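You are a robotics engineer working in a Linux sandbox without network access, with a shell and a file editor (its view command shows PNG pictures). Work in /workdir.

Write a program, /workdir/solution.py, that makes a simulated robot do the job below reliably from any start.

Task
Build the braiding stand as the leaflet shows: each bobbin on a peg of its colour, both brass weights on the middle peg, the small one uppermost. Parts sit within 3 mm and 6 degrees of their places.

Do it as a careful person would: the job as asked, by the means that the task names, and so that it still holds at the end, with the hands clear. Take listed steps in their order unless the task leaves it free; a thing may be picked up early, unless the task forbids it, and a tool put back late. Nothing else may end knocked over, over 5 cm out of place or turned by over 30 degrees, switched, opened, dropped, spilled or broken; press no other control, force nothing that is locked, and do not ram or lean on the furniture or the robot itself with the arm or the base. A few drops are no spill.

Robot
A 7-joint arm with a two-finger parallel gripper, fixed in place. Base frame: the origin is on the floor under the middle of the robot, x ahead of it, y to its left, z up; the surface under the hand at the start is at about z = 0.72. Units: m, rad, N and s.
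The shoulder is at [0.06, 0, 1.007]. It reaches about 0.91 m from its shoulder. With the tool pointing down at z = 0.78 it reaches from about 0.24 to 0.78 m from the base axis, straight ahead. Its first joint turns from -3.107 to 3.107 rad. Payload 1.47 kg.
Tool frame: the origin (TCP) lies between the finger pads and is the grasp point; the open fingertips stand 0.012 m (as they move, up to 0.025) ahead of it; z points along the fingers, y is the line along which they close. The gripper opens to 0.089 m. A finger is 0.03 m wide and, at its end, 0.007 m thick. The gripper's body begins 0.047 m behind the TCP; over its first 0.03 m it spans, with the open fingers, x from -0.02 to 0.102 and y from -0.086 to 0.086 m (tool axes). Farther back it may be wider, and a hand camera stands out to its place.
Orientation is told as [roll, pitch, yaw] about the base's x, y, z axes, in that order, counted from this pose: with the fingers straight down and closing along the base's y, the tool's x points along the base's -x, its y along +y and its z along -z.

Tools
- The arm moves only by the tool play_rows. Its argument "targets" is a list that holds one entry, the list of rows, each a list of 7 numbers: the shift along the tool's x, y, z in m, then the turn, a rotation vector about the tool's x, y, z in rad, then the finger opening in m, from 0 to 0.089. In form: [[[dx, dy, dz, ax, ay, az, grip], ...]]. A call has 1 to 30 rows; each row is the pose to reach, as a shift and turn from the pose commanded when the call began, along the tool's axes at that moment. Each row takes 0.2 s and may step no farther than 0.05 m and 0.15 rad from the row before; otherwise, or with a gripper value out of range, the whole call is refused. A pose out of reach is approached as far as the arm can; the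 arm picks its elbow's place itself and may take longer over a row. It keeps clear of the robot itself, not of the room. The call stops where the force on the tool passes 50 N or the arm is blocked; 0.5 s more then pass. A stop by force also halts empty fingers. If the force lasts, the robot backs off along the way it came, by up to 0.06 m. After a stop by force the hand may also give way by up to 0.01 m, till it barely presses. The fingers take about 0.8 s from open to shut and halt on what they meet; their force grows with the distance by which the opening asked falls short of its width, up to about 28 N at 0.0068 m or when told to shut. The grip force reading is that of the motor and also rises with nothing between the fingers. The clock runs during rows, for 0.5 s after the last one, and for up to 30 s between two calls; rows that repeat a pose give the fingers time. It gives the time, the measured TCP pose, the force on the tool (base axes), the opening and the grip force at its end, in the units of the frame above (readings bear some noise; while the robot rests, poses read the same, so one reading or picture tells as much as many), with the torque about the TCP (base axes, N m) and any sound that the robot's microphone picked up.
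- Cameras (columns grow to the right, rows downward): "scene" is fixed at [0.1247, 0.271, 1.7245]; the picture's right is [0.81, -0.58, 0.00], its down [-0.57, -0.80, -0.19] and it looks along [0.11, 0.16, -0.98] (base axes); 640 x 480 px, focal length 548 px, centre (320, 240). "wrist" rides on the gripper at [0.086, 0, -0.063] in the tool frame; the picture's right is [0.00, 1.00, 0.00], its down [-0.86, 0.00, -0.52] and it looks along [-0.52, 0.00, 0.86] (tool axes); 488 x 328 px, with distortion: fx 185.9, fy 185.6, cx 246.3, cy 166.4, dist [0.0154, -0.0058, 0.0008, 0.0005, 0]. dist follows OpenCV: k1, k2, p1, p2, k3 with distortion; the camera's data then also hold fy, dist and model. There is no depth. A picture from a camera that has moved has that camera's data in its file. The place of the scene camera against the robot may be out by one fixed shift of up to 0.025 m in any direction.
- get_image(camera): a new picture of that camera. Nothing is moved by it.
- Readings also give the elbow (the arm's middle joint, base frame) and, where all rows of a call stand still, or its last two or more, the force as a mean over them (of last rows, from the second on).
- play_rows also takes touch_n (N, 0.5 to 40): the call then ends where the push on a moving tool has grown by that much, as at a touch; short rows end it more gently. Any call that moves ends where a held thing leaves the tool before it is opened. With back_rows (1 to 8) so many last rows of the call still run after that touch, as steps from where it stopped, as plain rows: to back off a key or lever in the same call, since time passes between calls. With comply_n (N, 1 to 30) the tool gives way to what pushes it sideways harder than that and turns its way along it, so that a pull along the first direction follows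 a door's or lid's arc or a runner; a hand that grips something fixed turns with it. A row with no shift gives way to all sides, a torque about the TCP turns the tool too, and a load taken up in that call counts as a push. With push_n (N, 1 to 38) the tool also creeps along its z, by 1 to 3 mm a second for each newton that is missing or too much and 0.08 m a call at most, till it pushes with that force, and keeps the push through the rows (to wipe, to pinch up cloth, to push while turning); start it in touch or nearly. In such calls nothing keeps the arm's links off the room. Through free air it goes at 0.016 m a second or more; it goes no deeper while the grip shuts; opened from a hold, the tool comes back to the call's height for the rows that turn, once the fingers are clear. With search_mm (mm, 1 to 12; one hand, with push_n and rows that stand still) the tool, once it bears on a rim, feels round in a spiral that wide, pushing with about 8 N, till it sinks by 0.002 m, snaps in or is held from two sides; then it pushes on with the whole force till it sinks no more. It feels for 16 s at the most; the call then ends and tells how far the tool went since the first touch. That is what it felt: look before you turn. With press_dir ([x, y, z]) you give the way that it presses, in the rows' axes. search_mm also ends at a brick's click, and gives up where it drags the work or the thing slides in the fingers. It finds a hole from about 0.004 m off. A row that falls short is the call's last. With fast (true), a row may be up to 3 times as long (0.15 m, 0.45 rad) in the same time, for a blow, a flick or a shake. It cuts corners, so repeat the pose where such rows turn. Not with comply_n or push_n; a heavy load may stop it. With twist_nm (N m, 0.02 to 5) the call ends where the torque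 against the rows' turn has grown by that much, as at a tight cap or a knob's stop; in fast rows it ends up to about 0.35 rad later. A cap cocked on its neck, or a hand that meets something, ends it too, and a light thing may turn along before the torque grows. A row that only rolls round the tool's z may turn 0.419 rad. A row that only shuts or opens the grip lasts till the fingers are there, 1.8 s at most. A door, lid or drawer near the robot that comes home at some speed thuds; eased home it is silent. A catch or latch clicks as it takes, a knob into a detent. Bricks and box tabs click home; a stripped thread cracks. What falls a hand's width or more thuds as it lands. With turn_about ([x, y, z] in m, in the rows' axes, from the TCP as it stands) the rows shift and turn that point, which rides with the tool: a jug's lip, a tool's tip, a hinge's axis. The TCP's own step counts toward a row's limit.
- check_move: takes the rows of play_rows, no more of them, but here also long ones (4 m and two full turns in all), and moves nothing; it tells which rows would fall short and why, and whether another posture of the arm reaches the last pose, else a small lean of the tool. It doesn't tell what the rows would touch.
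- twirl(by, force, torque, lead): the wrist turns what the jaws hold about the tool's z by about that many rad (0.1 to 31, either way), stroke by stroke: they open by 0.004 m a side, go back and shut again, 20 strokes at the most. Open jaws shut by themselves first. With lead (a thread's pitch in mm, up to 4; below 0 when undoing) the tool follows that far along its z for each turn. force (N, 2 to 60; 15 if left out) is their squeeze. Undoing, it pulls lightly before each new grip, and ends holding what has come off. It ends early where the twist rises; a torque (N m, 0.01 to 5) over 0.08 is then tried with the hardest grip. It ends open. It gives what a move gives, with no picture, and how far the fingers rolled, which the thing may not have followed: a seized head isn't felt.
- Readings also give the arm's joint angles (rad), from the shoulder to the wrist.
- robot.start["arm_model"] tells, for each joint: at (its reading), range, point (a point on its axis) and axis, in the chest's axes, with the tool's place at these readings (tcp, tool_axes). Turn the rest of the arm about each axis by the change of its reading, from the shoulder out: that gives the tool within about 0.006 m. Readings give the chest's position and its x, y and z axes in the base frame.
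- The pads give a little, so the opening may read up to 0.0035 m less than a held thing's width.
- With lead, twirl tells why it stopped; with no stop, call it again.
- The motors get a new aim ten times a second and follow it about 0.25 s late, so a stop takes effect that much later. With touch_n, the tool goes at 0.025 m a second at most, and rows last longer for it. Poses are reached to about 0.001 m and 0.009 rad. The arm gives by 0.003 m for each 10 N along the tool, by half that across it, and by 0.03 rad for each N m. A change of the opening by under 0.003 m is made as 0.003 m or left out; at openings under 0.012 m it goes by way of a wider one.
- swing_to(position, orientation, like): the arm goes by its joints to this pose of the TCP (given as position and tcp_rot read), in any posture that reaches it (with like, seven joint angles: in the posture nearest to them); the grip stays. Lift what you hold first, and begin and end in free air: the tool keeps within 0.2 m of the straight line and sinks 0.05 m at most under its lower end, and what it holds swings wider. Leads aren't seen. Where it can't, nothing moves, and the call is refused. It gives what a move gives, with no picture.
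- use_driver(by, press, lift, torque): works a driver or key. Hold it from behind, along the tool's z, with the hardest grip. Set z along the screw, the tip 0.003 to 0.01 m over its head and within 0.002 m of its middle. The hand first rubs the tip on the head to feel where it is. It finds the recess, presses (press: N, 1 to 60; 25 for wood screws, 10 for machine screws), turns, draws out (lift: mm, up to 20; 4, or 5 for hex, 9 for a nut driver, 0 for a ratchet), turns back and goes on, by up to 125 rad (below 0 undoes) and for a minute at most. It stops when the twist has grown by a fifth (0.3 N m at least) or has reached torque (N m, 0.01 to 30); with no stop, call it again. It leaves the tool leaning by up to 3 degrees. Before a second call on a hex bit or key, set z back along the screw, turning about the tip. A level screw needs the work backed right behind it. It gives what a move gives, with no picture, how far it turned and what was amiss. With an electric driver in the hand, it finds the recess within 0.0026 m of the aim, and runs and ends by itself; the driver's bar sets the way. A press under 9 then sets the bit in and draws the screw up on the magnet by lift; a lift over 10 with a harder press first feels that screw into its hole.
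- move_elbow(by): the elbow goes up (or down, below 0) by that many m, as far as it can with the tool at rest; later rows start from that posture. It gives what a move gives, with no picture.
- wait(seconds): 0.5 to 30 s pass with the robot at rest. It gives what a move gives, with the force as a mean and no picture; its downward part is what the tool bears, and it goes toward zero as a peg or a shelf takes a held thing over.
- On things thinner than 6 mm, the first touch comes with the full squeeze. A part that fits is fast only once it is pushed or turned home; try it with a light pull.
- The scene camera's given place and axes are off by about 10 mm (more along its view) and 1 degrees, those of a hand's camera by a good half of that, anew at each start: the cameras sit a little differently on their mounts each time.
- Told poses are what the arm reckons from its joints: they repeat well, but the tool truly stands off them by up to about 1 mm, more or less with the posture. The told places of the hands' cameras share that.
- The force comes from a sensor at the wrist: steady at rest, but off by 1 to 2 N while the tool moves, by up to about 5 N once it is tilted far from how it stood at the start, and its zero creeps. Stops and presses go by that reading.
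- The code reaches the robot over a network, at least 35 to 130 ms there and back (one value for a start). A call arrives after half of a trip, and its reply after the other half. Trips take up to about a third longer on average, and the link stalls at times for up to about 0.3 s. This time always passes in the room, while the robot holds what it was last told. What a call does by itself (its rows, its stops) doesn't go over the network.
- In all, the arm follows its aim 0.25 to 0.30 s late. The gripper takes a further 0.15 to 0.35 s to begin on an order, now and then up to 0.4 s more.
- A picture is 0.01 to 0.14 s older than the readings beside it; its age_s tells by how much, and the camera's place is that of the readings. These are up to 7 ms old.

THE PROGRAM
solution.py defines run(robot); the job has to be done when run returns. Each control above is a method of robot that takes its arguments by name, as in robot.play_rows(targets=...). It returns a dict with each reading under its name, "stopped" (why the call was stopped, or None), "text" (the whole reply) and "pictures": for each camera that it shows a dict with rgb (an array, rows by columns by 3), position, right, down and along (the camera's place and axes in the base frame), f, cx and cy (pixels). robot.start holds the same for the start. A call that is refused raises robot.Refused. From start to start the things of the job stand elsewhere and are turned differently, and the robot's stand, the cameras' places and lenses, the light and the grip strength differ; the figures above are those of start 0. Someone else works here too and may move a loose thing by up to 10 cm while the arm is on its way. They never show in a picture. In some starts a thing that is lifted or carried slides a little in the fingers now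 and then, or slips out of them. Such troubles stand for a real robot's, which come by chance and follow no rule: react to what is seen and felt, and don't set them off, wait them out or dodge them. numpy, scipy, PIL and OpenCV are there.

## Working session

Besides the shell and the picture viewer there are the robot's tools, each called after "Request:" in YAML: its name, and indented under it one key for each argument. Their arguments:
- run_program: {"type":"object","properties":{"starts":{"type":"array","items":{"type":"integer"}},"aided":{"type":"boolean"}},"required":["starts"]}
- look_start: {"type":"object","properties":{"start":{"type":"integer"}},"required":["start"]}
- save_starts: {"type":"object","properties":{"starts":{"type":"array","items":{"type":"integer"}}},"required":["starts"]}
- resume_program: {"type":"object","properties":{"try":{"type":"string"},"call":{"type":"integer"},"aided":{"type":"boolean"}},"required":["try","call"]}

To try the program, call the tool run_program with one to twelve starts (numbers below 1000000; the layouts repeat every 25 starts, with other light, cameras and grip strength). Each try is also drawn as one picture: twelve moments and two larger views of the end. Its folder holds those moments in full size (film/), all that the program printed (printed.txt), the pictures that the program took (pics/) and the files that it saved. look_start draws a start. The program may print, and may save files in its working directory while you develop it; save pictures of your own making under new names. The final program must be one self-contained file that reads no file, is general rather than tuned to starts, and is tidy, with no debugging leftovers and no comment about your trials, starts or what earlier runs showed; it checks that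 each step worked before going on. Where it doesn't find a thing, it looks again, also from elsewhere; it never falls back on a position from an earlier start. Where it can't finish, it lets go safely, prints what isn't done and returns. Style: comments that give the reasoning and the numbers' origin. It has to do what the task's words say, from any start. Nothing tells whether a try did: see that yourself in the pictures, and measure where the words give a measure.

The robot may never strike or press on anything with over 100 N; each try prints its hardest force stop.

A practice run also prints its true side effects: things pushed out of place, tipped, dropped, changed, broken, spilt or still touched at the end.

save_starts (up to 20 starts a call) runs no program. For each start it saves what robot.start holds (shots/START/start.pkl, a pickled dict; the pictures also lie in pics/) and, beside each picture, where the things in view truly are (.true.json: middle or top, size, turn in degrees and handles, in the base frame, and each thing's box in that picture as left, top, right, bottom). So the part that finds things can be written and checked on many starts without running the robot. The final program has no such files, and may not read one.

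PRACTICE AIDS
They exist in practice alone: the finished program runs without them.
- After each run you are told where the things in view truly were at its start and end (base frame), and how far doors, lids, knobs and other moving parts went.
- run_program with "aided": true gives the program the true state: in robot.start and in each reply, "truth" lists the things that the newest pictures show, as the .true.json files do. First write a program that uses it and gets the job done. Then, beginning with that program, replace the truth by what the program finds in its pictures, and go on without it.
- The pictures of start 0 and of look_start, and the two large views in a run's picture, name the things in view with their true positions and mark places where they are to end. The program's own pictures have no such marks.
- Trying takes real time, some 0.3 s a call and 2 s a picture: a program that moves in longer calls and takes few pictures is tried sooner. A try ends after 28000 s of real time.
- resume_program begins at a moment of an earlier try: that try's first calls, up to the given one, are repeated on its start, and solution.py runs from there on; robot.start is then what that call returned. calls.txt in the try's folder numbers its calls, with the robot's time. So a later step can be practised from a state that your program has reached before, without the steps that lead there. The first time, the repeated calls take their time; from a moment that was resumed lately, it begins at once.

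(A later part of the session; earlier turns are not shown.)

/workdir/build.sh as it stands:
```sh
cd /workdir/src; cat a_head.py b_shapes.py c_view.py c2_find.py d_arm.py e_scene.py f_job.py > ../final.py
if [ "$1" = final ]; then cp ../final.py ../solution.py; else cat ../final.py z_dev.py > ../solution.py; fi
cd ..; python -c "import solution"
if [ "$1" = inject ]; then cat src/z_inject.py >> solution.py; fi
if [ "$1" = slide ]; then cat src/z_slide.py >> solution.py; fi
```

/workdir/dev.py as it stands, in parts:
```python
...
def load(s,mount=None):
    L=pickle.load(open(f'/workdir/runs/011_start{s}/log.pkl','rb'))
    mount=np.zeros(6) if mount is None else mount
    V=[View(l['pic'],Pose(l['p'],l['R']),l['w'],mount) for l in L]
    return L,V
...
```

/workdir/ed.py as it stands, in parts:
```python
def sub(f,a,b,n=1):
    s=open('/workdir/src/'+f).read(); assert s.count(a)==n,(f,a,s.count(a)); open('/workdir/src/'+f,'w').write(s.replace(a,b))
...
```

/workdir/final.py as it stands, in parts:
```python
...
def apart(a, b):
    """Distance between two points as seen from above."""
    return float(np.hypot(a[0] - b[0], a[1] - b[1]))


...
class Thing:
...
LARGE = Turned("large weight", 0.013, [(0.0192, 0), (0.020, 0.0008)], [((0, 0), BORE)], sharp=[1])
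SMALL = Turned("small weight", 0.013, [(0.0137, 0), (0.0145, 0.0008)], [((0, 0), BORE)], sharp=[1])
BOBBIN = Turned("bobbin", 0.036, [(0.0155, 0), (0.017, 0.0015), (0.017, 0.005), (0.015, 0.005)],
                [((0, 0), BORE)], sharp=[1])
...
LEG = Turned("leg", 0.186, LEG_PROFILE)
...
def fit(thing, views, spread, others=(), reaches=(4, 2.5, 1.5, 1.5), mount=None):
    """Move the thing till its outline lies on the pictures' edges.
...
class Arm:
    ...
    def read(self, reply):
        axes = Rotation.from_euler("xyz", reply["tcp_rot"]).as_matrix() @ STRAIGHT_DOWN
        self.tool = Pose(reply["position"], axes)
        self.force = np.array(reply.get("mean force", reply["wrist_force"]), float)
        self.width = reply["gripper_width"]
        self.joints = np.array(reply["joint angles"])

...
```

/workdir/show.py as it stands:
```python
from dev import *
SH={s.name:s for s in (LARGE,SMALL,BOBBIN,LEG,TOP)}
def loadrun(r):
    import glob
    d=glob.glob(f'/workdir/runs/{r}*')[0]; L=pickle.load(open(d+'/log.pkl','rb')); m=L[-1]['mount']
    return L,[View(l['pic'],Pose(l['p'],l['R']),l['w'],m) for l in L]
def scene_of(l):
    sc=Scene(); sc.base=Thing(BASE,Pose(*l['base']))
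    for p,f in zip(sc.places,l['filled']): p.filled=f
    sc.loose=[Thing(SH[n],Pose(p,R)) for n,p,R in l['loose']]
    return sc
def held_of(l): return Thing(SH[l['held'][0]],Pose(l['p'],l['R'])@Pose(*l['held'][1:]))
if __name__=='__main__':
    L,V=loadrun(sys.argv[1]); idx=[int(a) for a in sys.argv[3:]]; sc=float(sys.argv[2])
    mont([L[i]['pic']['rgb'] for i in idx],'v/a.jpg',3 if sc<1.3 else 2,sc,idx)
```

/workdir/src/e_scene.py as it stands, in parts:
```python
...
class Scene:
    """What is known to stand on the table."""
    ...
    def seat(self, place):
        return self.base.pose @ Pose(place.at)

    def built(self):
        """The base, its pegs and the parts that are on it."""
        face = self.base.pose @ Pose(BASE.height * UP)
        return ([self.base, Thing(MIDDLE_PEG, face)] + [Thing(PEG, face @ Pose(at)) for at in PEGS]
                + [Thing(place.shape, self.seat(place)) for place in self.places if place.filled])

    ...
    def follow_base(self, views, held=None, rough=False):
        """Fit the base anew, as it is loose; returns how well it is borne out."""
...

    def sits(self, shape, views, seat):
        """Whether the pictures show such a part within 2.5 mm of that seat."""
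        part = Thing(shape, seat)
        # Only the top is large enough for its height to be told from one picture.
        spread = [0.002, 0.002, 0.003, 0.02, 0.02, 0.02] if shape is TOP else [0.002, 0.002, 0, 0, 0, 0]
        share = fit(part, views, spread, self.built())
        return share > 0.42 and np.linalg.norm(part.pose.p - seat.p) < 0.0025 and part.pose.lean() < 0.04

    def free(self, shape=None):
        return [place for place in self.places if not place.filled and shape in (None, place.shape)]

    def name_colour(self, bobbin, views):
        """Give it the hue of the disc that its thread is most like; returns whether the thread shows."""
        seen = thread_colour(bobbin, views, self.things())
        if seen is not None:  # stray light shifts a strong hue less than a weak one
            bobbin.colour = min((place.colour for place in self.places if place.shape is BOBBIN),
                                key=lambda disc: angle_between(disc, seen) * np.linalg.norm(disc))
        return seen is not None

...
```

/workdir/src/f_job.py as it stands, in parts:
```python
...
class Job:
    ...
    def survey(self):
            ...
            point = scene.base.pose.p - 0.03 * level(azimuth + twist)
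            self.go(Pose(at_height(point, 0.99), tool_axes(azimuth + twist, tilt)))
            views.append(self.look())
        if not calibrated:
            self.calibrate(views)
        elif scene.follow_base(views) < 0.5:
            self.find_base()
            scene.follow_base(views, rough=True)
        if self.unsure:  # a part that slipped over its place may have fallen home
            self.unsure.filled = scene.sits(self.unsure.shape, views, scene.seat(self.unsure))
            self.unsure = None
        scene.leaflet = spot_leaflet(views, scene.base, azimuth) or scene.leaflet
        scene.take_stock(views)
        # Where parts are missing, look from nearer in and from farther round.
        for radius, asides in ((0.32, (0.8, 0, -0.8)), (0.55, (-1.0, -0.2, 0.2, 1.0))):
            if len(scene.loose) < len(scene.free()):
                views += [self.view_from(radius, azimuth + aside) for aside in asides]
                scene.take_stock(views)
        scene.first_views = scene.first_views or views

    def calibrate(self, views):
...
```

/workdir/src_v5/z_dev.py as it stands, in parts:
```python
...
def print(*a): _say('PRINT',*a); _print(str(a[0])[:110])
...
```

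Request:
run_program:
  starts: [112,113,114,115,116,117,118,119,120,121,122,123]
  aided: true

```text
start 112: the program ran to its end; ended at 473 s after 277 calls; force stops 0; side effects: none; picture: runs/034_start112/film.png
truly, at the start (base frame, m): braiding stand base middle [0.378, 0.447, 0.747], turned 47.0 degrees; large counterweight middle [0.468, 0.213, 0.726], turned -130.0 degrees; small counterweight middle [0.528, 0.186, 0.726], turned 178.0 degrees; red braiding bobbin middle [0.488, 0.066, 0.738], turned 140.0 degrees; red braiding bobbin middle [0.322, 0.261, 0.738], turned 53.0 degrees; yellow braiding bobbin middle [0.524, 0.36, 0.738], turned 14.0 degrees; yellow braiding bobbin middle [0.653, 0.231, 0.738], turned 153.0 degrees; blue braiding bobbin middle [0.515, 0.269, 0.738], turned -130.0 degrees; blue braiding bobbin middle [0.621, 0.288, 0.738], turned 74.0 degrees; green braiding bobbin middle [0.603, 0.378, 0.738], turned -88.0 degrees; green braiding bobbin middle [0.355, 0.198, 0.738], turned -126.0 degrees; braiding stand leg middle [0.26, 0.663, 0.821], turned -39.0 degrees; braiding stand leg middle [0.298, 0.71, 0.821], turned -39.0 degrees; braiding stand leg middle [0.312, 0.62, 0.821], turned -39.0 degrees; braiding stand leg middle [0.35, 0.667, 0.821], turned -39.0 degrees; braiding stand top middle [0.121, 0.566, 0.743], turned -113.0 degrees
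truly, at the end (base frame, m): braiding stand base middle [0.378, 0.447, 0.747], turned 47.0 degrees; red braiding bobbin middle [0.456, 0.416, 0.762], turned 153.0 degrees; red braiding bobbin middle [0.415, 0.371, 0.762], turned -10.0 degrees; yellow braiding bobbin middle [0.454, 0.483, 0.762], turned 51.0 degrees; yellow braiding bobbin middle [0.409, 0.525, 0.762], turned -139.0 degrees; blue braiding bobbin middle [0.341, 0.522, 0.762], turned -159.0 degrees; green braiding bobbin middle [0.347, 0.369, 0.762], turned 121.0 degrees; braiding stand leg middle [0.319, 0.445, 0.819], turned -62.0 degrees; braiding stand leg middle [0.376, 0.506, 0.819], turned -62.0 degrees; braiding stand leg middle [0.38, 0.387, 0.819], turned -62.0 degrees; braiding stand leg middle [0.438, 0.449, 0.819], turned -62.0 degrees; braiding stand top middle [0.378, 0.447, 0.903], turned -133.0 degrees; leg block middle [0.305, 0.665, 0.733], turned -39.0 degrees; rest block middle [0.143, 0.532, 0.727], turned -60.0 degrees; leaflet middle [0.613, 0.633, 0.853], turned -41.0 degrees
The stand is built.

start 113: the program ran to its end; ended at 530 s after 318 calls; force stops 0; side effects: none; picture: runs/034_start113/film.png
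truly, at the start (base frame, m): braiding stand base middle [0.467, -0.055, 0.747], turned -87.0 degrees; large counterweight middle [0.277, 0.061, 0.726], turned 173.0 degrees; small counterweight middle [0.258, -0.06, 0.726], turned 172.0 degrees; red braiding bobbin middle [0.433, -0.37, 0.738], turned 150.0 degrees; red braiding bobbin middle [0.324, -0.082, 0.738], turned 8.0 degrees; yellow braiding bobbin middle [0.586, -0.292, 0.738], turned -47.0 degrees; yellow braiding bobbin middle [0.57, -0.215, 0.738], turned -136.0 degrees; blue braiding bobbin middle [0.667, -0.383, 0.738], turned 5.0 degrees; blue braiding bobbin middle [0.428, -0.217, 0.738], turned -174.0 degrees; green braiding bobbin middle [0.367, -0.27, 0.738], turned -117.0 degrees; green braiding bobbin middle [0.327, -0.398, 0.738], turned 91.0 degrees; braiding stand leg middle [0.557, 0.202, 0.821], turned -110.0 degrees; braiding stand leg middle [0.613, 0.182, 0.821], turned -110.0 degrees; braiding stand leg middle [0.534, 0.139, 0.821], turned -110.0 degrees; braiding stand leg middle [0.59, 0.118, 0.821], turned -110.0 degrees; braiding stand top middle [0.38, 0.225, 0.743], turned -85.0 degrees
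truly, at the end (base frame, m): braiding stand base middle [0.467, -0.055, 0.747], turned -87.0 degrees; large counterweight middle [0.467, -0.055, 0.75], turned -5.0 degrees; small counterweight middle [0.467, -0.055, 0.763], turned -146.0 degrees; red braiding bobbin middle [0.388, -0.029, 0.762], turned -91.0 degrees; red braiding bobbin middle [0.391, -0.089, 0.762], turned -114.0 degrees; yellow braiding bobbin middle [0.501, -0.131, 0.762], turned 10.0 degrees; yellow braiding bobbin middle [0.441, -0.135, 0.762], turned 127.0 degrees; blue braiding bobbin middle [0.544, -0.021, 0.762], turned -11.0 degrees; blue braiding bobbin middle [0.546, -0.081, 0.762], turned 177.0 degrees; green braiding bobbin middle [0.433, 0.021, 0.762], turned -74.0 degrees; green braiding bobbin middle [0.493, 0.024, 0.762], turned 147.0 degrees; braiding stand leg middle [0.423, -0.015, 0.819], turned -127.0 degrees; braiding stand leg middle [0.507, -0.011, 0.819], turned -124.0 degrees; braiding stand leg middle [0.427, -0.099, 0.819], turned -147.0 degrees; braiding stand leg middle [0.511, -0.095, 0.819], turned -128.0 degrees; braiding stand top middle [0.467, -0.055, 0.903], turned -88.0 degrees
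Looking again: the bobbin is not where it was
The stand is built.

start 114: the program ran to its end; ended at 467 s after 283 calls; force stops 0; side effects: none; picture: runs/034_start114/film.png
truly, at the start (base frame, m): braiding stand base middle [0.367, 0.368, 0.747], turned -49.0 degrees; large counterweight middle [0.192, 0.286, 0.726], turned 111.0 degrees; small counterweight middle [0.455, 0.23, 0.726], turned 85.0 degrees; red braiding bobbin middle [0.434, 0.146, 0.738], turned 171.0 degrees; red braiding bobbin middle [0.327, 0.178, 0.738], turned -148.0 degrees; yellow braiding bobbin middle [0.643, 0.118, 0.738], turned -92.0 degrees; yellow braiding bobbin middle [0.491, 0.474, 0.738], turned 83.0 degrees; blue braiding bobbin middle [0.595, 0.345, 0.738], turned -136.0 degrees; blue braiding bobbin middle [0.529, 0.241, 0.738], turned 11.0 degrees; green braiding bobbin middle [0.549, 0.048, 0.738], turned 116.0 degrees; green braiding bobbin middle [0.511, -0.025, 0.738], turned -1.0 degrees; braiding stand leg middle [0.261, 0.575, 0.821], turned -48.0 degrees; braiding stand leg middle [0.305, 0.616, 0.821], turned -48.0 degrees; braiding stand leg middle [0.306, 0.525, 0.821], turned -48.0 degrees; braiding stand leg middle [0.351, 0.565, 0.821], turned -48.0 degrees; braiding stand top middle [0.148, 0.511, 0.743], turned -136.0 degrees
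truly, at the end (base frame, m): braiding stand base middle [0.367, 0.368, 0.747], turned -49.0 degrees; red braiding bobbin middle [0.288, 0.339, 0.762], turned -59.0 degrees; red braiding bobbin middle [0.328, 0.294, 0.762], turned 84.0 degrees; yellow braiding bobbin middle [0.441, 0.329, 0.762], turned -52.0 degrees; yellow braiding bobbin middle [0.396, 0.29, 0.762], turned 40.0 degrees; blue braiding bobbin middle [0.406, 0.442, 0.762], turned -166.0 degrees; blue braiding bobbin middle [0.445, 0.397, 0.762], turned 122.0 degrees; green braiding bobbin middle [0.338, 0.446, 0.762], turned 127.0 degrees; green braiding bobbin middle [0.293, 0.407, 0.762], turned -25.0 degrees; braiding stand leg middle [0.308, 0.372, 0.819], turned -82.0 degrees; braiding stand leg middle [0.371, 0.427, 0.819], turned -77.0 degrees; braiding stand leg middle [0.363, 0.309, 0.819], turned -66.0 degrees; braiding stand leg middle [0.426, 0.364, 0.819], turned -77.0 degrees; braiding stand top middle [0.367, 0.368, 0.903], turned -139.0 degrees; leg block middle [0.306, 0.57, 0.733], turned -48.0 degrees; leaflet middle [0.606, 0.591, 0.853], turned -44.0 degrees
The stand is built.

start 115: the program ran to its end; ended at 481 s after 286 calls; force stops 0; side effects: none; picture: runs/034_start115/film.png
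truly, at the start (base frame, m): braiding stand base middle [0.445, 0.117, 0.747], turned -93.0 degrees; large counterweight middle [0.471, 0.344, 0.726], turned -55.0 degrees; small counterweight middle [0.274, 0.156, 0.726], turned -6.0 degrees; red braiding bobbin middle [0.54, -0.123, 0.738], turned -50.0 degrees; red braiding bobbin middle [0.291, -0.139, 0.738], turned 168.0 degrees; yellow braiding bobbin middle [0.366, -0.045, 0.738], turned 120.0 degrees; yellow braiding bobbin middle [0.295, -0.026, 0.738], turned -20.0 degrees; blue braiding bobbin middle [0.61, -0.08, 0.738], turned 105.0 degrees; blue braiding bobbin middle [0.446, -0.149, 0.738], turned -113.0 degrees; green braiding bobbin middle [0.357, -0.155, 0.738], turned 12.0 degrees; green braiding bobbin middle [0.443, -0.058, 0.738], turned 108.0 degrees; braiding stand leg middle [0.557, 0.341, 0.821], turned -88.0 degrees; braiding stand leg middle [0.617, 0.343, 0.821], turned -88.0 degrees; braiding stand leg middle [0.559, 0.273, 0.821], turned -88.0 degrees; braiding stand leg middle [0.619, 0.275, 0.821], turned -88.0 degrees; braiding stand top middle [0.323, 0.388, 0.742], turned -136.0 degrees
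truly, at the end (base frame, m): braiding stand base middle [0.445, 0.117, 0.747], turned -93.0 degrees; red braiding bobbin middle [0.368, 0.152, 0.762], turned -102.0 degrees; red braiding bobbin middle [0.365, 0.092, 0.762], turned -5.0 degrees; yellow braiding bobbin middle [0.47, 0.038, 0.762], turned -144.0 degrees; yellow braiding bobbin middle [0.41, 0.042, 0.762], turned 36.0 degrees; blue braiding bobbin middle [0.524, 0.143, 0.762], turned 132.0 degrees; blue braiding bobbin middle [0.521, 0.083, 0.762], turned -76.0 degrees; green braiding bobbin middle [0.479, 0.193, 0.762], turned -31.0 degrees; braiding stand leg middle [0.405, 0.162, 0.819], turned -122.0 degrees; braiding stand leg middle [0.489, 0.157, 0.819], turned -122.0 degrees; braiding stand leg middle [0.4, 0.078, 0.819], turned -92.0 degrees; braiding stand leg middle [0.484, 0.073, 0.819], turned -111.0 degrees; braiding stand top middle [0.445, 0.118, 0.903], turned 177.0 degrees; leg block middle [0.588, 0.308, 0.733], turned -88.0 degrees; rest block middle [0.333, 0.334, 0.727], turned -104.0 degrees; leaflet middle [0.777, 0.054, 0.853], turned -85.0 degrees
The stand is built.

start 116: the program ran to its end; ended at 484 s after 296 calls; force stops 0; side effects: none; picture: runs/034_start116/film.png
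truly, at the start (base frame, m): braiding stand base middle [0.534, -0.027, 0.747], turned -84.0 degrees; large counterweight middle [0.509, 0.311, 0.726], turned 4.0 degrees; small counterweight middle [0.408, -0.235, 0.726], turned -99.0 degrees; red braiding bobbin middle [0.567, -0.235, 0.738], turned 111.0 degrees; red braiding bobbin middle [0.495, -0.284, 0.738], turned -35.0 degrees; yellow braiding bobbin middle [0.472, -0.18, 0.738], turned 10.0 degrees; yellow braiding bobbin middle [0.32, -0.013, 0.738], turned 77.0 degrees; blue braiding bobbin middle [0.623, -0.311, 0.738], turned -60.0 degrees; blue braiding bobbin middle [0.281, -0.142, 0.738], turned 99.0 degrees; green braiding bobbin middle [0.662, -0.252, 0.738], turned -13.0 degrees; green braiding bobbin middle [0.344, -0.274, 0.738], turned 174.0 degrees; braiding stand leg middle [0.51, 0.232, 0.821], turned -85.0 degrees; braiding stand leg middle [0.57, 0.237, 0.821], turned -85.0 degrees; braiding stand leg middle [0.517, 0.164, 0.821], turned -85.0 degrees; braiding stand leg middle [0.576, 0.17, 0.821], turned -85.0 degrees; braiding stand top middle [0.338, 0.245, 0.74], turned 36.0 degrees
truly, at the end (base frame, m): braiding stand base middle [0.534, -0.027, 0.747], turned -84.0 degrees; red braiding bobbin middle [0.454, -0.006, 0.762], turned 149.0 degrees; red braiding bobbin middle [0.46, -0.066, 0.762], turned -38.0 degrees; yellow braiding bobbin middle [0.573, -0.101, 0.762], turned 76.0 degrees; yellow braiding bobbin middle [0.513, -0.108, 0.762], turned 124.0 degrees; blue braiding bobbin middle [0.609, 0.011, 0.762], turned -83.0 degrees; blue braiding bobbin middle [0.615, -0.049, 0.762], turned 135.0 degrees; green braiding bobbin middle [0.556, 0.053, 0.762], turned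 -100.0 degrees; braiding stand leg middle [0.488, 0.01, 0.819], turned -118.0 degrees; braiding stand leg middle [0.572, 0.019, 0.819], turned -108.0 degrees; braiding stand leg middle [0.497, -0.074, 0.819], turned -118.0 degrees; braiding stand leg middle [0.581, -0.064, 0.819], turned -118.0 degrees; braiding stand top middle [0.535, -0.027, 0.903], turned -83.0 degrees; leaflet middle [0.777, 0.05, 0.853], turned -91.0 degrees; leg block middle [0.543, 0.201, 0.733], turned -85.0 degrees; rest block middle [0.374, 0.189, 0.727], turned -114.0 degrees
The stand is built.

start 117: the program ran to its end; ended at 521 s after 299 calls; force stops 0; side effects: none; picture: runs/034_start117/film.png
truly, at the start (base frame, m): braiding stand base middle [0.356, 0.409, 0.747], turned -66.0 degrees; large counterweight middle [0.187, 0.274, 0.726], turned 127.0 degrees; small counterweight middle [0.168, 0.345, 0.726], turned 92.0 degrees; red braiding bobbin middle [0.747, 0.332, 0.738], turned 145.0 degrees; red braiding bobbin middle [0.378, 0.148, 0.738], turned -58.0 degrees; yellow braiding bobbin middle [0.256, 0.225, 0.738], turned -84.0 degrees; yellow braiding bobbin middle [0.562, 0.314, 0.738], turned 119.0 degrees; blue braiding bobbin middle [0.499, 0.253, 0.738], turned 77.0 degrees; blue braiding bobbin middle [0.471, 0.164, 0.738], turned 90.0 degrees; green braiding bobbin middle [0.682, 0.299, 0.738], turned -92.0 degrees; green braiding bobbin middle [0.505, 0.057, 0.738], turned -107.0 degrees; braiding stand leg middle [0.195, 0.649, 0.821], turned -55.0 degrees; braiding stand leg middle [0.244, 0.683, 0.821], turned -55.0 degrees; braiding stand leg middle [0.233, 0.593, 0.821], turned -55.0 degrees; braiding stand leg middle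 [0.283, 0.628, 0.821], turned -55.0 degrees; braiding stand top middle [0.081, 0.519, 0.739], turned -58.0 degrees
truly, at the end (base frame, m): braiding stand base middle [0.356, 0.409, 0.747], turned -66.0 degrees; red braiding bobbin middle [0.273, 0.405, 0.762], turned -150.0 degrees; yellow braiding bobbin middle [0.415, 0.35, 0.762], turned -147.0 degrees; yellow braiding bobbin middle [0.36, 0.326, 0.762], turned 63.0 degrees; blue braiding bobbin middle [0.415, 0.467, 0.762], turned 171.0 degrees; blue braiding bobbin middle [0.439, 0.413, 0.762], turned 103.0 degrees; green braiding bobbin middle [0.297, 0.468, 0.762], turned -28.0 degrees; braiding stand leg middle [0.378, 0.464, 0.819], turned -52.0 degrees; braiding stand leg middle [0.3, 0.43, 0.819], turned -51.0 degrees; braiding stand leg middle [0.411, 0.387, 0.819], turned -81.0 degrees; braiding stand leg middle [0.334, 0.353, 0.819], turned -71.0 degrees; braiding stand top middle [0.356, 0.409, 0.903], turned -156.0 degrees; leaflet middle [0.555, 0.621, 0.853], turned -53.0 degrees; rest block middle [0.136, 0.471, 0.727], turned -34.0 degrees; leg block middle [0.239, 0.638, 0.733], turned -55.0 degrees
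Looking again: the bobbin is not where it was
The stand is built.

start 118: the program ran to its end; ended at 479 s after 280 calls; force stops 0; side effects: none; picture: runs/034_start118/film.png
truly, at the start (base frame, m): braiding stand base middle [0.428, 0.393, 0.747], turned -45.0 degrees; large counterweight middle [0.558, 0.478, 0.726], turned 26.0 degrees; small counterweight middle [0.326, 0.218, 0.726], turned 154.0 degrees; red braiding bobbin middle [0.509, 0.125, 0.738], turned -138.0 degrees; red braiding bobbin middle [0.726, 0.311, 0.738], turned -64.0 degrees; yellow braiding bobbin middle [0.442, 0.185, 0.738], turned 167.0 degrees; yellow braiding bobbin middle [0.491, 0.023, 0.738], turned 163.0 degrees; blue braiding bobbin middle [0.365, 0.175, 0.738], turned 120.0 degrees; blue braiding bobbin middle [0.642, 0.26, 0.738], turned 156.0 degrees; green braiding bobbin middle [0.544, 0.074, 0.738], turned 73.0 degrees; green braiding bobbin middle [0.7, 0.197, 0.738], turned -171.0 degrees; braiding stand leg middle [0.245, 0.637, 0.821], turned -53.0 degrees; braiding stand leg middle [0.293, 0.673, 0.821], turned -53.0 degrees; braiding stand leg middle [0.287, 0.583, 0.821], turned -53.0 degrees; braiding stand leg middle [0.334, 0.619, 0.821], turned -53.0 degrees; braiding stand top middle [0.155, 0.497, 0.739], turned -82.0 degrees
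truly, at the end (base frame, m): braiding stand base middle [0.428, 0.393, 0.747], turned -45.0 degrees; red braiding bobbin middle [0.393, 0.317, 0.762], turned -92.0 degrees; red braiding bobbin middle [0.351, 0.359, 0.762], turned -89.0 degrees; yellow braiding bobbin middle [0.461, 0.317, 0.762], turned -148.0 degrees; yellow braiding bobbin middle [0.504, 0.359, 0.762], turned 147.0 degrees; blue braiding bobbin middle [0.504, 0.427, 0.762], turned -105.0 degrees; blue braiding bobbin middle [0.462, 0.469, 0.762], turned 141.0 degrees; green braiding bobbin middle [0.394, 0.469, 0.762], turned 167.0 degrees; braiding stand leg middle [0.369, 0.393, 0.819], turned -78.0 degrees; braiding stand leg middle [0.428, 0.452, 0.819], turned -78.0 degrees; braiding stand leg middle [0.428, 0.333, 0.819], turned -78.0 degrees; braiding stand leg middle [0.487, 0.393, 0.819], turned -77.0 degrees; braiding stand top middle [0.427, 0.393, 0.903], turned -135.0 degrees; rest block middle [0.231, 0.492, 0.727], turned -14.0 degrees; leg block middle [0.29, 0.628, 0.733], turned -53.0 degrees; leaflet middle [0.615, 0.643, 0.853], turned -50.0 degrees
The stand is built.

start 119: the program ran to its end; ended at 558 s after 315 calls; force stops 0; side effects: none; picture: runs/034_start119/film.png
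truly, at the start (base frame, m): braiding stand base middle [0.48, -0.025, 0.747], turned -90.0 degrees; large counterweight middle [0.31, -0.144, 0.726], turned 164.0 degrees; small counterweight middle [0.405, 0.118, 0.726], turned 161.0 degrees; red braiding bobbin middle [0.309, -0.417, 0.738], turned -110.0 degrees; red braiding bobbin middle [0.388, -0.331, 0.738], turned -53.0 degrees; yellow braiding bobbin middle [0.425, -0.183, 0.738], turned 112.0 degrees; yellow braiding bobbin middle [0.621, -0.331, 0.738], turned -83.0 degrees; blue braiding bobbin middle [0.287, 0.005, 0.738], turned 114.0 degrees; blue braiding bobbin middle [0.484, -0.209, 0.738], turned 8.0 degrees; green braiding bobbin middle [0.599, -0.172, 0.738], turned 67.0 degrees; green braiding bobbin middle [0.459, -0.268, 0.738], turned -7.0 degrees; braiding stand leg middle [0.562, 0.226, 0.821], turned -105.0 degrees; braiding stand leg middle [0.62, 0.211, 0.821], turned -105.0 degrees; braiding stand leg middle [0.545, 0.161, 0.821], turned -105.0 degrees; braiding stand leg middle [0.603, 0.145, 0.821], turned -105.0 degrees; braiding stand top middle [0.364, 0.269, 0.743], turned 176.0 degrees
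truly, at the end (base frame, m): braiding stand base middle [0.48, -0.025, 0.747], turned -90.0 degrees; large counterweight middle [0.48, -0.025, 0.75], turned 174.0 degrees; small counterweight middle [0.48, -0.025, 0.763], turned -93.0 degrees; red braiding bobbin middle [0.402, 0.005, 0.762], turned 50.0 degrees; red braiding bobbin middle [0.402, -0.055, 0.762], turned -43.0 degrees; yellow braiding bobbin middle [0.51, -0.103, 0.762], turned -161.0 degrees; yellow braiding bobbin middle [0.45, -0.103, 0.762], turned -123.0 degrees; blue braiding bobbin middle [0.558, -0.055, 0.762], turned 74.0 degrees; blue braiding bobbin middle [0.558, 0.005, 0.762], turned -13.0 degrees; green braiding bobbin middle [0.45, 0.053, 0.762], turned 176.0 degrees; green braiding bobbin middle [0.51, 0.052, 0.762], turned 53.0 degrees; braiding stand leg middle [0.438, 0.017, 0.819], turned -125.0 degrees; braiding stand leg middle [0.522, 0.017, 0.819], turned -125.0 degrees; braiding stand leg middle [0.438, -0.067, 0.819], turned -134.0 degrees; braiding stand leg middle [0.522, -0.067, 0.819], turned -124.0 degrees; braiding stand top middle [0.481, -0.025, 0.903], turned -180.0 degrees
Looking again: the bobbin is not where it was
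The stand is built.

start 120: the program ran to its end; ended at 728 s after 373 calls; force stops 0; side effects: none; picture: runs/034_start120/film.png
truly, at the start (base frame, m): braiding stand base middle [0.448, 0.038, 0.747], turned -91.0 degrees; large counterweight middle [0.467, 0.234, 0.726], turned 113.0 degrees; small counterweight middle [0.284, -0.076, 0.726], turned 55.0 degrees; red braiding bobbin middle [0.411, -0.167, 0.738], turned -23.0 degrees; red braiding bobbin middle [0.284, -0.015, 0.738], turned 71.0 degrees; yellow braiding bobbin middle [0.299, -0.179, 0.738], turned 131.0 degrees; yellow braiding bobbin middle [0.295, 0.054, 0.738], turned 120.0 degrees; blue braiding bobbin middle [0.511, -0.297, 0.738], turned -145.0 degrees; blue braiding bobbin middle [0.39, -0.272, 0.738], turned 173.0 degrees; green braiding bobbin middle [0.598, -0.165, 0.738], turned 79.0 degrees; green braiding bobbin middle [0.607, -0.042, 0.738], turned -46.0 degrees; braiding stand leg middle [0.54, 0.261, 0.821], turned -78.0 degrees; braiding stand leg middle [0.599, 0.273, 0.821], turned -78.0 degrees; braiding stand leg middle [0.554, 0.195, 0.821], turned -78.0 degrees; braiding stand leg middle [0.613, 0.207, 0.821], turned -78.0 degrees; braiding stand top middle [0.294, 0.291, 0.74], turned -72.0 degrees
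truly, at the end (base frame, m): braiding stand base middle [0.448, 0.038, 0.747], turned -91.0 degrees; large counterweight middle [0.449, 0.038, 0.75], turned 93.0 degrees; small counterweight middle [0.448, 0.038, 0.763], turned 34.0 degrees; red braiding bobbin middle [0.371, 0.07, 0.762], turned 116.0 degrees; red braiding bobbin middle [0.37, 0.01, 0.762], turned 110.0 degrees; yellow braiding bobbin middle [0.477, -0.04, 0.762], turned 147.0 degrees; yellow braiding bobbin middle [0.417, -0.039, 0.762], turned -141.0 degrees; blue braiding bobbin middle [0.527, 0.066, 0.762], turned -106.0 degrees; blue braiding bobbin middle [0.526, 0.007, 0.762], turned 100.0 degrees; green braiding bobbin middle [0.42, 0.117, 0.762], turned -161.0 degrees; green braiding bobbin middle [0.48, 0.115, 0.762], turned -57.0 degrees; braiding stand leg middle [0.407, 0.081, 0.819], turned -109.0 degrees; braiding stand leg middle [0.491, 0.079, 0.819], turned -109.0 degrees; braiding stand leg middle [0.406, -0.003, 0.819], turned -89.0 degrees; braiding stand leg middle [0.49, -0.005, 0.819], turned -109.0 degrees; braiding stand top middle [0.449, 0.038, 0.903], turned 179.0 degrees
Looking again: the bobbin is not where it was
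Looking again: stopped in row 9: the held thing left the tool
The stand is built.

start 121: the program ran to its end; ended at 487 s after 281 calls; force stops 0; side effects: none; picture: runs/034_start121/film.png
truly, at the start (base frame, m): braiding stand base middle [0.338, 0.465, 0.747], turned 59.0 degrees; large counterweight middle [0.12, 0.396, 0.726], turned -96.0 degrees; small counterweight middle [0.391, 0.286, 0.726], turned -22.0 degrees; red braiding bobbin middle [0.453, 0.267, 0.738], turned 34.0 degrees; red braiding bobbin middle [0.426, 0.209, 0.738], turned 143.0 degrees; yellow braiding bobbin middle [0.54, 0.235, 0.738], turned 102.0 degrees; yellow braiding bobbin middle [0.636, 0.396, 0.738], turned 18.0 degrees; blue braiding bobbin middle [0.477, 0.375, 0.738], turned 21.0 degrees; blue braiding bobbin middle [0.559, 0.348, 0.738], turned 116.0 degrees; green braiding bobbin middle [0.492, 0.097, 0.738], turned -172.0 degrees; green braiding bobbin middle [0.615, 0.318, 0.738], turned -87.0 degrees; braiding stand leg middle [0.219, 0.717, 0.821], turned -58.0 degrees; braiding stand leg middle [0.27, 0.749, 0.821], turned -58.0 degrees; braiding stand leg middle [0.256, 0.66, 0.821], turned -58.0 degrees; braiding stand leg middle [0.306, 0.692, 0.821], turned -58.0 degrees; braiding stand top middle [0.088, 0.614, 0.74], turned 151.0 degrees
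truly, at the end (base frame, m): braiding stand base middle [0.338, 0.465, 0.747], turned 59.0 degrees; red braiding bobbin middle [0.389, 0.4, 0.762], turned 122.0 degrees; yellow braiding bobbin middle [0.403, 0.517, 0.762], turned -129.0 degrees; yellow braiding bobbin middle [0.352, 0.548, 0.762], turned 17.0 degrees; blue braiding bobbin middle [0.286, 0.531, 0.762], turned 60.0 degrees; blue braiding bobbin middle [0.255, 0.48, 0.762], turned -145.0 degrees; green braiding bobbin middle [0.323, 0.383, 0.762], turned 107.0 degrees; green braiding bobbin middle [0.272, 0.414, 0.762], turned -57.0 degrees; braiding stand leg middle [0.396, 0.479, 0.819], turned -69.0 degrees; braiding stand leg middle [0.323, 0.523, 0.819], turned -68.0 degrees; braiding stand leg middle [0.352, 0.407, 0.819], turned -68.0 degrees; braiding stand leg middle [0.28, 0.451, 0.819], turned -69.0 degrees; braiding stand top middle [0.338, 0.465, 0.903], turned 59.0 degrees; rest block middle [0.131, 0.563, 0.727], turned -63.0 degrees; leg block middle [0.263, 0.705, 0.733], turned -58.0 degrees; leaflet middle [0.594, 0.653, 0.853], turned -43.0 degrees
The stand is built.

start 122: the program ran to its end; ended at 473 s after 290 calls; force stops 0; side effects: none; picture: runs/034_start122/film.png
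truly, at the start (base frame, m): braiding stand base middle [0.412, 0.318, 0.747], turned -42.0 degrees; large counterweight middle [0.275, 0.23, 0.726], turned 163.0 degrees; small counterweight middle [0.574, 0.357, 0.726], turned -26.0 degrees; red braiding bobbin middle [0.534, 0.202, 0.738], turned -122.0 degrees; red braiding bobbin middle [0.669, 0.188, 0.738], turned 146.0 degrees; yellow braiding bobbin middle [0.615, 0.297, 0.738], turned 140.0 degrees; yellow braiding bobbin middle [0.494, 0.16, 0.738], turned -162.0 degrees; blue braiding bobbin middle [0.733, 0.139, 0.738], turned -15.0 degrees; blue braiding bobbin middle [0.645, 0.131, 0.738], turned -169.0 degrees; green braiding bobbin middle [0.631, 0.051, 0.738], turned -171.0 degrees; green braiding bobbin middle [0.453, 0.063, 0.738], turned -66.0 degrees; braiding stand leg middle [0.283, 0.547, 0.821], turned -49.0 degrees; braiding stand leg middle [0.328, 0.586, 0.821], turned -49.0 degrees; braiding stand leg middle [0.327, 0.496, 0.821], turned -49.0 degrees; braiding stand leg middle [0.373, 0.535, 0.821], turned -49.0 degrees; braiding stand top middle [0.157, 0.422, 0.743], turned -146.0 degrees
truly, at the end (base frame, m): braiding stand base middle [0.412, 0.318, 0.747], turned -42.0 degrees; red braiding bobbin middle [0.382, 0.24, 0.762], turned 145.0 degrees; yellow braiding bobbin middle [0.45, 0.244, 0.762], turned 127.0 degrees; yellow braiding bobbin middle [0.49, 0.288, 0.762], turned -84.0 degrees; blue braiding bobbin middle [0.442, 0.396, 0.762], turned 2.0 degrees; blue braiding bobbin middle [0.487, 0.356, 0.762], turned 119.0 degrees; green braiding bobbin middle [0.374, 0.393, 0.762], turned -123.0 degrees; green braiding bobbin middle [0.334, 0.348, 0.762], turned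 51.0 degrees; braiding stand leg middle [0.353, 0.316, 0.819], turned -71.0 degrees; braiding stand leg middle [0.409, 0.378, 0.819], turned -71.0 degrees; braiding stand leg middle [0.415, 0.259, 0.819], turned -71.0 degrees; braiding stand leg middle [0.471, 0.321, 0.819], turned -71.0 degrees; braiding stand top middle [0.412, 0.319, 0.903], turned 138.0 degrees; leg block middle [0.328, 0.541, 0.733], turned -49.0 degrees; rest block middle [0.182, 0.43, 0.727], turned -33.0 degrees; leaflet middle [0.659, 0.495, 0.853], turned -42.0 degrees
The stand is built.

start 123: the program ran to its end; ended at 515 s after 296 calls; force stops 0; side effects: none; picture: runs/034_start123/film.png
truly, at the start (base frame, m): braiding stand base middle [0.301, 0.412, 0.747], turned -45.0 degrees; large counterweight middle [0.37, 0.157, 0.726], turned 171.0 degrees; small counterweight middle [0.398, 0.566, 0.726], turned 13.0 degrees; red braiding bobbin middle [0.431, 0.092, 0.738], turned 42.0 degrees; red braiding bobbin middle [0.422, 0.205, 0.738], turned 78.0 degrees; yellow braiding bobbin middle [0.587, 0.181, 0.738], turned 163.0 degrees; yellow braiding bobbin middle [0.521, 0.202, 0.738], turned 78.0 degrees; blue braiding bobbin middle [0.48, 0.315, 0.738], turned -126.0 degrees; blue braiding bobbin middle [0.353, 0.249, 0.738], turned -46.0 degrees; green braiding bobbin middle [0.29, 0.2, 0.738], turned 146.0 degrees; green braiding bobbin middle [0.558, 0.33, 0.738], turned 87.0 degrees; braiding stand leg middle [0.147, 0.661, 0.821], turned -50.0 degrees; braiding stand leg middle [0.193, 0.7, 0.821], turned -50.0 degrees; braiding stand leg middle [0.191, 0.609, 0.821], turned -50.0 degrees; braiding stand leg middle [0.237, 0.648, 0.821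], turned -50.0 degrees; braiding stand top middle [0.012, 0.517, 0.743], turned 96.0 degrees
truly, at the end (base frame, m): braiding stand base middle [0.301, 0.413, 0.747], turned -45.0 degrees; red braiding bobbin middle [0.267, 0.336, 0.762], turned 47.0 degrees; yellow braiding bobbin middle [0.335, 0.337, 0.762], turned -82.0 degrees; yellow braiding bobbin middle [0.377, 0.379, 0.762], turned 112.0 degrees; blue braiding bobbin middle [0.335, 0.489, 0.762], turned -101.0 degrees; blue braiding bobbin middle [0.377, 0.447, 0.762], turned -71.0 degrees; green braiding bobbin middle [0.267, 0.489, 0.762], turned 91.0 degrees; braiding stand leg middle [0.242, 0.413, 0.819], turned -84.0 degrees; braiding stand leg middle [0.301, 0.472, 0.819], turned -84.0 degrees; braiding stand leg middle [0.301, 0.353, 0.819], turned -74.0 degrees; braiding stand leg middle [0.36, 0.413, 0.819], turned -64.0 degrees; braiding stand top middle [0.301, 0.413, 0.903], turned 45.0 degrees; leg block middle [0.192, 0.655, 0.733], turned -50.0 degrees; rest block middle [0.045, 0.519, 0.727], turned -41.0 degrees; leaflet middle [0.557, 0.612, 0.853], turned -47.0 degrees
The stand is built.
```

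```bash
cd /workdir && cat > t54.py <<'EOF'
from show import *
import glob,re,collections
sh=collections.defaultdict(list)
for d in sorted(glob.glob(f'runs/{sys.argv[1]}_*')):
    L=pickle.load(open(d+'/log.pkl','rb')); T=open(d+'/dev.txt').read()
    w={}
    for l in L:
        for t in l['truth'] or []:
            if 'weight' in t['name']: w[t['name'][:5]]=t['centre'][2]
    moved=[]
    for i,l in enumerate(L[:-1]):
        if l['tag'].startswith('look<follow') and 'survey' in L[i+1]['tag'] and l['truth']:
            bs=[t['centre'] for t in l['truth'] if 'bobbin' in t['name']]
            pk=min((p for n,p,R in l['loose'] if n=='bobbin'),key=lambda p:apart(p,l['p'])); moved.append(round(min(apart(pk,b) for b in bs)*1e3))
    z=[abs(float(m)) for m in re.findall(r'true held - believed \[[^,]*,[^,]*,([^\]]*)\]',T)]
    print(d[-3:],w,'moved',moved,'max held z err',max(z),'felt',len(re.findall('travel.*STOP stopped in row \d+: the force',T)),'home fails',T.count('HOME False'))
    for n,who,s in re.findall(r'fit (\w+)(?: weight)? (sits|follow_base|locate) ([\d.]+)',T): sh[n,who].append(float(s))
for k,v in sorted(sh.items()): print(k,len(v),np.sort(v)[:6].tolist())
EOF
python t54.py 034 2>/dev/null
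```

```text
112 {'large': 0.75, 'small': 0.763} moved [] max held z err 2.8 felt 0 home fails 0
113 {'large': 0.75, 'small': 0.763} moved [57] max held z err 2.6 felt 0 home fails 0
114 {'large': 0.75, 'small': 0.763} moved [] max held z err 11.4 felt 0 home fails 0
115 {'large': 0.75, 'small': 0.763} moved [] max held z err 2.5 felt 0 home fails 0
116 {'large': 0.75, 'small': 0.763} moved [] max held z err 2.6 felt 0 home fails 0
117 {'large': 0.75, 'small': 0.763} moved [56] max held z err 2.3 felt 0 home fails 0
118 {'large': 0.75, 'small': 0.763} moved [] max held z err 2.3 felt 0 home fails 0
119 {'large': 0.75, 'small': 0.763} moved [58] max held z err 1.8 felt 0 home fails 0
120 {'large': 0.75, 'small': 0.763} moved [61, 1] max held z err 3.3 felt 0 home fails 0
121 {'large': 0.75, 'small': 0.763} moved [] max held z err 1.6 felt 0 home fails 0
122 {'large': 0.75, 'small': 0.763} moved [] max held z err 2.0 felt 0 home fails 0
123 {'large': 0.75, 'small': 0.763} moved [] max held z err 1.6 felt 0 home fails 0
('base', 'follow_base') 521 [0.58, 0.59, 0.6, 0.63, 0.63, 0.63]
('bobbin', 'locate') 199 [0.04, 0.12, 0.13, 0.14, 0.46, 0.47]
('bobbin', 'sits') 96 [0.5, 0.54, 0.57, 0.58, 0.59, 0.6]
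('large', 'locate') 24 [0.48, 0.53, 0.59, 0.61, 0.62, 0.65]
('large', 'sits') 12 [0.44, 0.46, 0.48, 0.49, 0.49, 0.51]
('leg', 'locate') 96 [0.74, 0.75, 0.75, 0.76, 0.76, 0.77]
('leg', 'sits') 48 [0.67, 0.67, 0.73, 0.74, 0.74, 0.76]
('small', 'locate') 24 [0.41, 0.46, 0.55, 0.6, 0.62, 0.62]
('small', 'sits') 12 [0.45, 0.5, 0.5, 0.54, 0.56, 0.57]
('top', 'locate') 24 [0.79, 0.82, 0.84, 0.84, 0.84, 0.84]
('top', 'sits') 12 [0.78, 0.82, 0.84, 0.84, 0.85, 0.85]
```

```bash
cd /workdir && cat > t55.py <<'EOF'
from show import *
import glob,collections
R=collections.defaultdict(list)
def sc_sits(sc,shape,views,seat):
    part=Thing(shape,seat); s=fit(part,views,[.002,.002,0,0,0,0],sc.built()); return s*(np.linalg.norm(part.pose.p-seat.p)<.0025)
for d in sorted(glob.glob('runs/034_*')+glob.glob('runs/028_*')+glob.glob('runs/027_*')):
    L,V=loadrun(d[5:]); puts=[i for i,l in enumerate(L) if l['tag'].startswith('look<put') and not l['held']]
    def S(i):
        sc=scene_of(L[i]); sc.loose=[]; return sc
    i=puts[0]; sc=S(i); sc.follow_base([V[i]],Thing(LARGE,sc.seat(sc.places[0])))
    R['large there 1'].append(sc_sits(sc,LARGE,[V[i]],sc.seat(sc.places[0]))); sc.places[0].filled=True
    R['small absent 1'].append(sc_sits(sc,SMALL,[V[i]],sc.seat(sc.places[1])))
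    R['bobbin absent 1']+= [sc_sits(sc,BOBBIN,[V[i]],sc.seat(p)) for p in sc.places[2:10:2]]
    i=puts[1]; sc=S(i)
    if sum(L[i]['filled'])==1:
        sc.follow_base([V[i]],Thing(SMALL,sc.seat(sc.places[1]))); R['small there 1'].append(sc_sits(sc,SMALL,[V[i]],sc.seat(sc.places[1])))
    sv=[k for k,l in enumerate(L) if 'survey' in l['tag'] and 'find_base' not in l['tag']]
    sc=S(sv[8]+1); W=[V[k] for k in sv[:9]]
    R['large absent 9'].append(sc_sits(sc,LARGE,W,sc.seat(sc.places[0]))); R['large absent 1'].append(sc_sits(sc,LARGE,W[7:8],sc.seat(sc.places[0])))
    R['bobbin absent 9']+= [sc_sits(sc,BOBBIN,W,sc.seat(p)) for p in sc.places[2:10:2]]
    R['leg absent 9']+= [sc_sits(sc,LEG,W,sc.seat(p)) for p in sc.places[10:11]]
    later=[k for k in sv if k>puts[0] and k-1 not in sv]
    for k in later[:2]:
        sc=S(k); W=V[k:k+9]; n=sum(L[k]['filled'])
        for p in sc.places[1:2]: 
            if p.filled: p.filled=False; R['small there 9'].append(sc_sits(sc,SMALL,W,sc.seat(p))); p.filled=True
        if n==1: R['small absent 9'].append(sc_sits(sc,SMALL,W,sc.seat(sc.places[1])))
        if n<=1: sc.places[0].filled=False; R['large there 9'].append(sc_sits(sc,LARGE,W,sc.seat(sc.places[0])))
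        for p in [p for p in sc.places[2:10] if p.filled][:2]: p.filled=False; R['bobbin there 9'].append(sc_sits(sc,BOBBIN,W,sc.seat(p))); p.filled=True
for k,v in sorted(R.items()): v=np.sort(v).round(2); print(k,len(v),(v[:5] if 'there' in k else v[-5:]).tolist())
EOF
python t55.py
```

```text
bobbin absent 1 104 [0.16, 0.16, 0.16, 0.18, 0.2]
bobbin absent 9 104 [0.0, 0.0, 0.0, 0.0, 0.0]
bobbin there 9 31 [0.57, 0.62, 0.63, 0.64, 0.64]
large absent 1 26 [0.18, 0.19, 0.2, 0.23, 0.29]
large absent 9 26 [0.19, 0.19, 0.19, 0.22, 0.24]
large there 1 26 [0.34, 0.43, 0.44, 0.46, 0.48]
large there 9 2 [0.79, 0.81]
leg absent 9 26 [0.13, 0.13, 0.14, 0.15, 0.15]
small absent 1 26 [0.33, 0.36, 0.36, 0.36, 0.42]
small absent 9 1 [0.0]
small there 1 26 [0.45, 0.47, 0.5, 0.5, 0.52]
small there 9 31 [0.44, 0.45, 0.46, 0.47, 0.49]
```

```bash
cd /workdir && cat > e1.py <<'EOF'
from ed import *
sub('e_scene.py','def sits(self, shape, views, seat):','def sits(self, shape, views, seat, least=0.42):')
sub('e_scene.py','return share > 0.42 and np.linalg.norm','return share > least and np.linalg.norm')
sub('e_scene.py','''    def name_colour(self, bobbin, views):''','''    def lacks(self, shape=None):
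        """Whether fewer loose parts are known than are still needed."""
        return sum(shape in (None, part.shape) for part in self.loose) < len(self.free(shape))

    def name_colour(self, bobbin, views):''')
sub('f_job.py','''        if self.unsure:  # a part that slipped over its place may have fallen home
            self.unsure.filled = scene.sits(self.unsure.shape, views, scene.seat(self.unsure))
            self.unsure = None
''','''        place = self.unsure
        if place:  # a part that slipped over its place may have fallen home
            place.filled = scene.sits(place.shape, views, scene.seat(place))
''')
sub('f_job.py','''            if len(scene.loose) < len(scene.free()):
''','''            if scene.lacks():
''')
sub('f_job.py','''        scene.first_views = scene.first_views or views
''','''        # Brass on brass has faint edges: less has to show of a part that is nowhere else.
        if place and not place.filled and scene.lacks(place.shape):
            place.filled = scene.sits(place.shape, views, scene.seat(place), least=0.33)
        scene.first_views, self.unsure = scene.first_views or views, None
''')
EOF
python e1.py; sh build.sh; cat >> solution.py <<'EOF'

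_sits=Scene.sits
def _sits2(s,shape,views,seat,least=0.42): return _sits(s,shape,views,seat,.99 if shape in (SMALL,LARGE) and least>.4 else least)
Scene.sits=_sits2
_np=Job.next_part
def _np2(s):
    if sum(p.filled for p in s.scene.places)>2: raise SystemError('enough')
    return _np(s)
Job.next_part=_np2
EOF
```

```text
(no output)
```

Request:
run_program:
  starts: [124]
  aided: true

```text
start 124: the program ran to its end; ended at 485 s after 146 calls; force stops 0; side effects: none; picture: runs/035_start124/film.png
truly, at the start (base frame, m): braiding stand base middle [0.433, 0.47, 0.747], turned -48.0 degrees; large counterweight middle [0.357, 0.262, 0.726], turned -94.0 degrees; small counterweight middle [0.433, 0.197, 0.726], turned 87.0 degrees; red braiding bobbin middle [0.601, 0.332, 0.738], turned -154.0 degrees; red braiding bobbin middle [0.255, 0.36, 0.738], turned 73.0 degrees; yellow braiding bobbin middle [0.54, 0.299, 0.738], turned 141.0 degrees; yellow braiding bobbin middle [0.535, 0.21, 0.738], turned 85.0 degrees; blue braiding bobbin middle [0.621, 0.246, 0.738], turned 25.0 degrees; blue braiding bobbin middle [0.766, 0.493, 0.738], turned 54.0 degrees; green braiding bobbin middle [0.59, 0.155, 0.738], turned -96.0 degrees; green braiding bobbin middle [0.481, 0.242, 0.738], turned 142.0 degrees; braiding stand leg middle [0.273, 0.667, 0.821], turned -33.0 degrees; braiding stand leg middle [0.306, 0.718, 0.821], turned -33.0 degrees; braiding stand leg middle [0.33, 0.63, 0.821], turned -33.0 degrees; braiding stand leg middle [0.363, 0.68, 0.821], turned -33.0 degrees; braiding stand top middle [0.189, 0.547, 0.743], turned 46.0 degrees
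truly, at the end (base frame, m): braiding stand base middle [0.433, 0.47, 0.747], turned -48.0 degrees; large counterweight middle [0.433, 0.47, 0.75], turned -53.0 degrees; small counterweight middle [0.434, 0.47, 0.763], turned 80.0 degrees; red braiding bobbin middle [0.601, 0.332, 0.738], turned -154.0 degrees; red braiding bobbin middle [0.255, 0.36, 0.738], turned 73.0 degrees; yellow braiding bobbin middle [0.54, 0.299, 0.738], turned 141.0 degrees; yellow braiding bobbin middle [0.535, 0.21, 0.738], turned 85.0 degrees; blue braiding bobbin middle [0.472, 0.544, 0.762], turned 166.0 degrees; green braiding bobbin middle [0.481, 0.242, 0.738], turned 142.0 degrees; braiding stand leg middle [0.273, 0.667, 0.821], turned -33.0 degrees; braiding stand leg middle [0.306, 0.718, 0.821], turned -33.0 degrees; braiding stand leg middle [0.33, 0.63, 0.821], turned -33.0 degrees; braiding stand leg middle [0.363, 0.68, 0.821], turned -33.0 degrees; braiding stand top middle [0.189, 0.547, 0.743], turned 46.0 degrees; leaflet middle [0.573, 0.754, 0.853], turned -53.0 degrees; leg block middle [0.318, 0.674, 0.733], turned -33.0 degrees
Looking again: the large weight doesn't sit in its place
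Looking again: the small weight doesn't sit in its place
Not fitted: 7 x bobbin, 4 x leg, 1 x top
Traceback (most recent call last):
  File "solution.py", line 1697, in run
    try: _run(_Proxy(robot))
         ~~~~^^^^^^^^^^^^^^^
  File "solution.py", line 1637, in run
    job.build()
    ~~~~~~~~~^^
  File "solution.py", line 1608, in build
    part = self.next_part()
  File "solution.py", line 1708, in _np2
    if sum(p.filled for p in s.scene.places)>2: raise SystemError('enough')
                                                ^^^^^^^^^^^^^^^^^^^^^^^^^^^
SystemError: enough
```

```bash
cd /workdir && sh build.sh final && python - <<'EOF'
import re,ast,collections
s=open('solution.py').read()
print('triple blanks',len(re.findall(r'\n\n\n\n',s)),'long',[i for i,l in enumerate(s.split('\n')) if len(l)>118],'trailing',len(re.findall(r' \n',s)))
t=ast.parse(s); names=collections.Counter(re.findall(r'[A-Za-z_]\w*',s))
defs=[n.name for n in ast.walk(t) if isinstance(n,(ast.FunctionDef,ast.ClassDef))]+[x.id for n in t.body if isinstance(n,ast.Assign) for tg in n.targets for x in ast.walk(tg) if isinstance(x,ast.Name)]
print('unused',[d for d in defs if names[d]<2])
for f in ast.walk(t):
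    if isinstance(f,ast.FunctionDef):
        st={x.id for x in ast.walk(f) if isinstance(x,ast.Name) and isinstance(x.ctx,ast.Store)}|{a.arg for a in f.args.args}
        ld={x.id for x in ast.walk(f) if isinstance(x,ast.Name) and isinstance(x.ctx,ast.Load)}
        u=st-ld-{'_','self'}
        if u: print(f.name,u)
print(re.findall(r'(?i).*\b(?:trial|debug|truth|pickle|todo)\b.*',s))
EOF
sed -n '/def survey/,/def calibrate/p' solution.py | tail -22; cp solution.py final_b.py; cp -r src src_v6
```

```text
triple blanks 1 long [] trailing 0
unused ['run', '__matmul__']
outline {'eye'}
[]
            views.append(self.look())
        if not calibrated:
            self.calibrate(views)
        elif scene.follow_base(views) < 0.5:
            self.find_base()
            scene.follow_base(views, rough=True)
        place = self.unsure
        if place:  # a part that slipped over its place may have fallen home
            place.filled = scene.sits(place.shape, views, scene.seat(place))
        scene.leaflet = spot_leaflet(views, scene.base, azimuth) or scene.leaflet
        scene.take_stock(views)
        # Where parts are missing, look from nearer in and from farther round.
        for radius, asides in ((0.32, (0.8, 0, -0.8)), (0.55, (-1.0, -0.2, 0.2, 1.0))):
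            if scene.lacks():
                views += [self.view_from(radius, azimuth + aside) for aside in asides]
                scene.take_stock(views)
        # Brass on brass has faint edges: less has to show of a part that is nowhere else.
        if place and not place.filled and scene.lacks(place.shape):
            place.filled = scene.sits(place.shape, views, scene.seat(place), least=0.33)
        scene.first_views, self.unsure = scene.first_views or views, None

    def calibrate(self, views):
```

```bash
cd /workdir && python - <<'EOF'
s=open('src/a_head.py').read(); open('src/a_head.py','w').write(s.rstrip('\n')+'\n')
EOF
sh build.sh final && python -c "
import re; s=open('solution.py').read(); print(len(re.findall(r'\n\n\n\n',s)), s.count('\n'))"; cp solution.py final_b.py; md5sum solution.py
```

```text
0 1637
bfd2ade8c8e843131c03508a163f6973  solution.py
```

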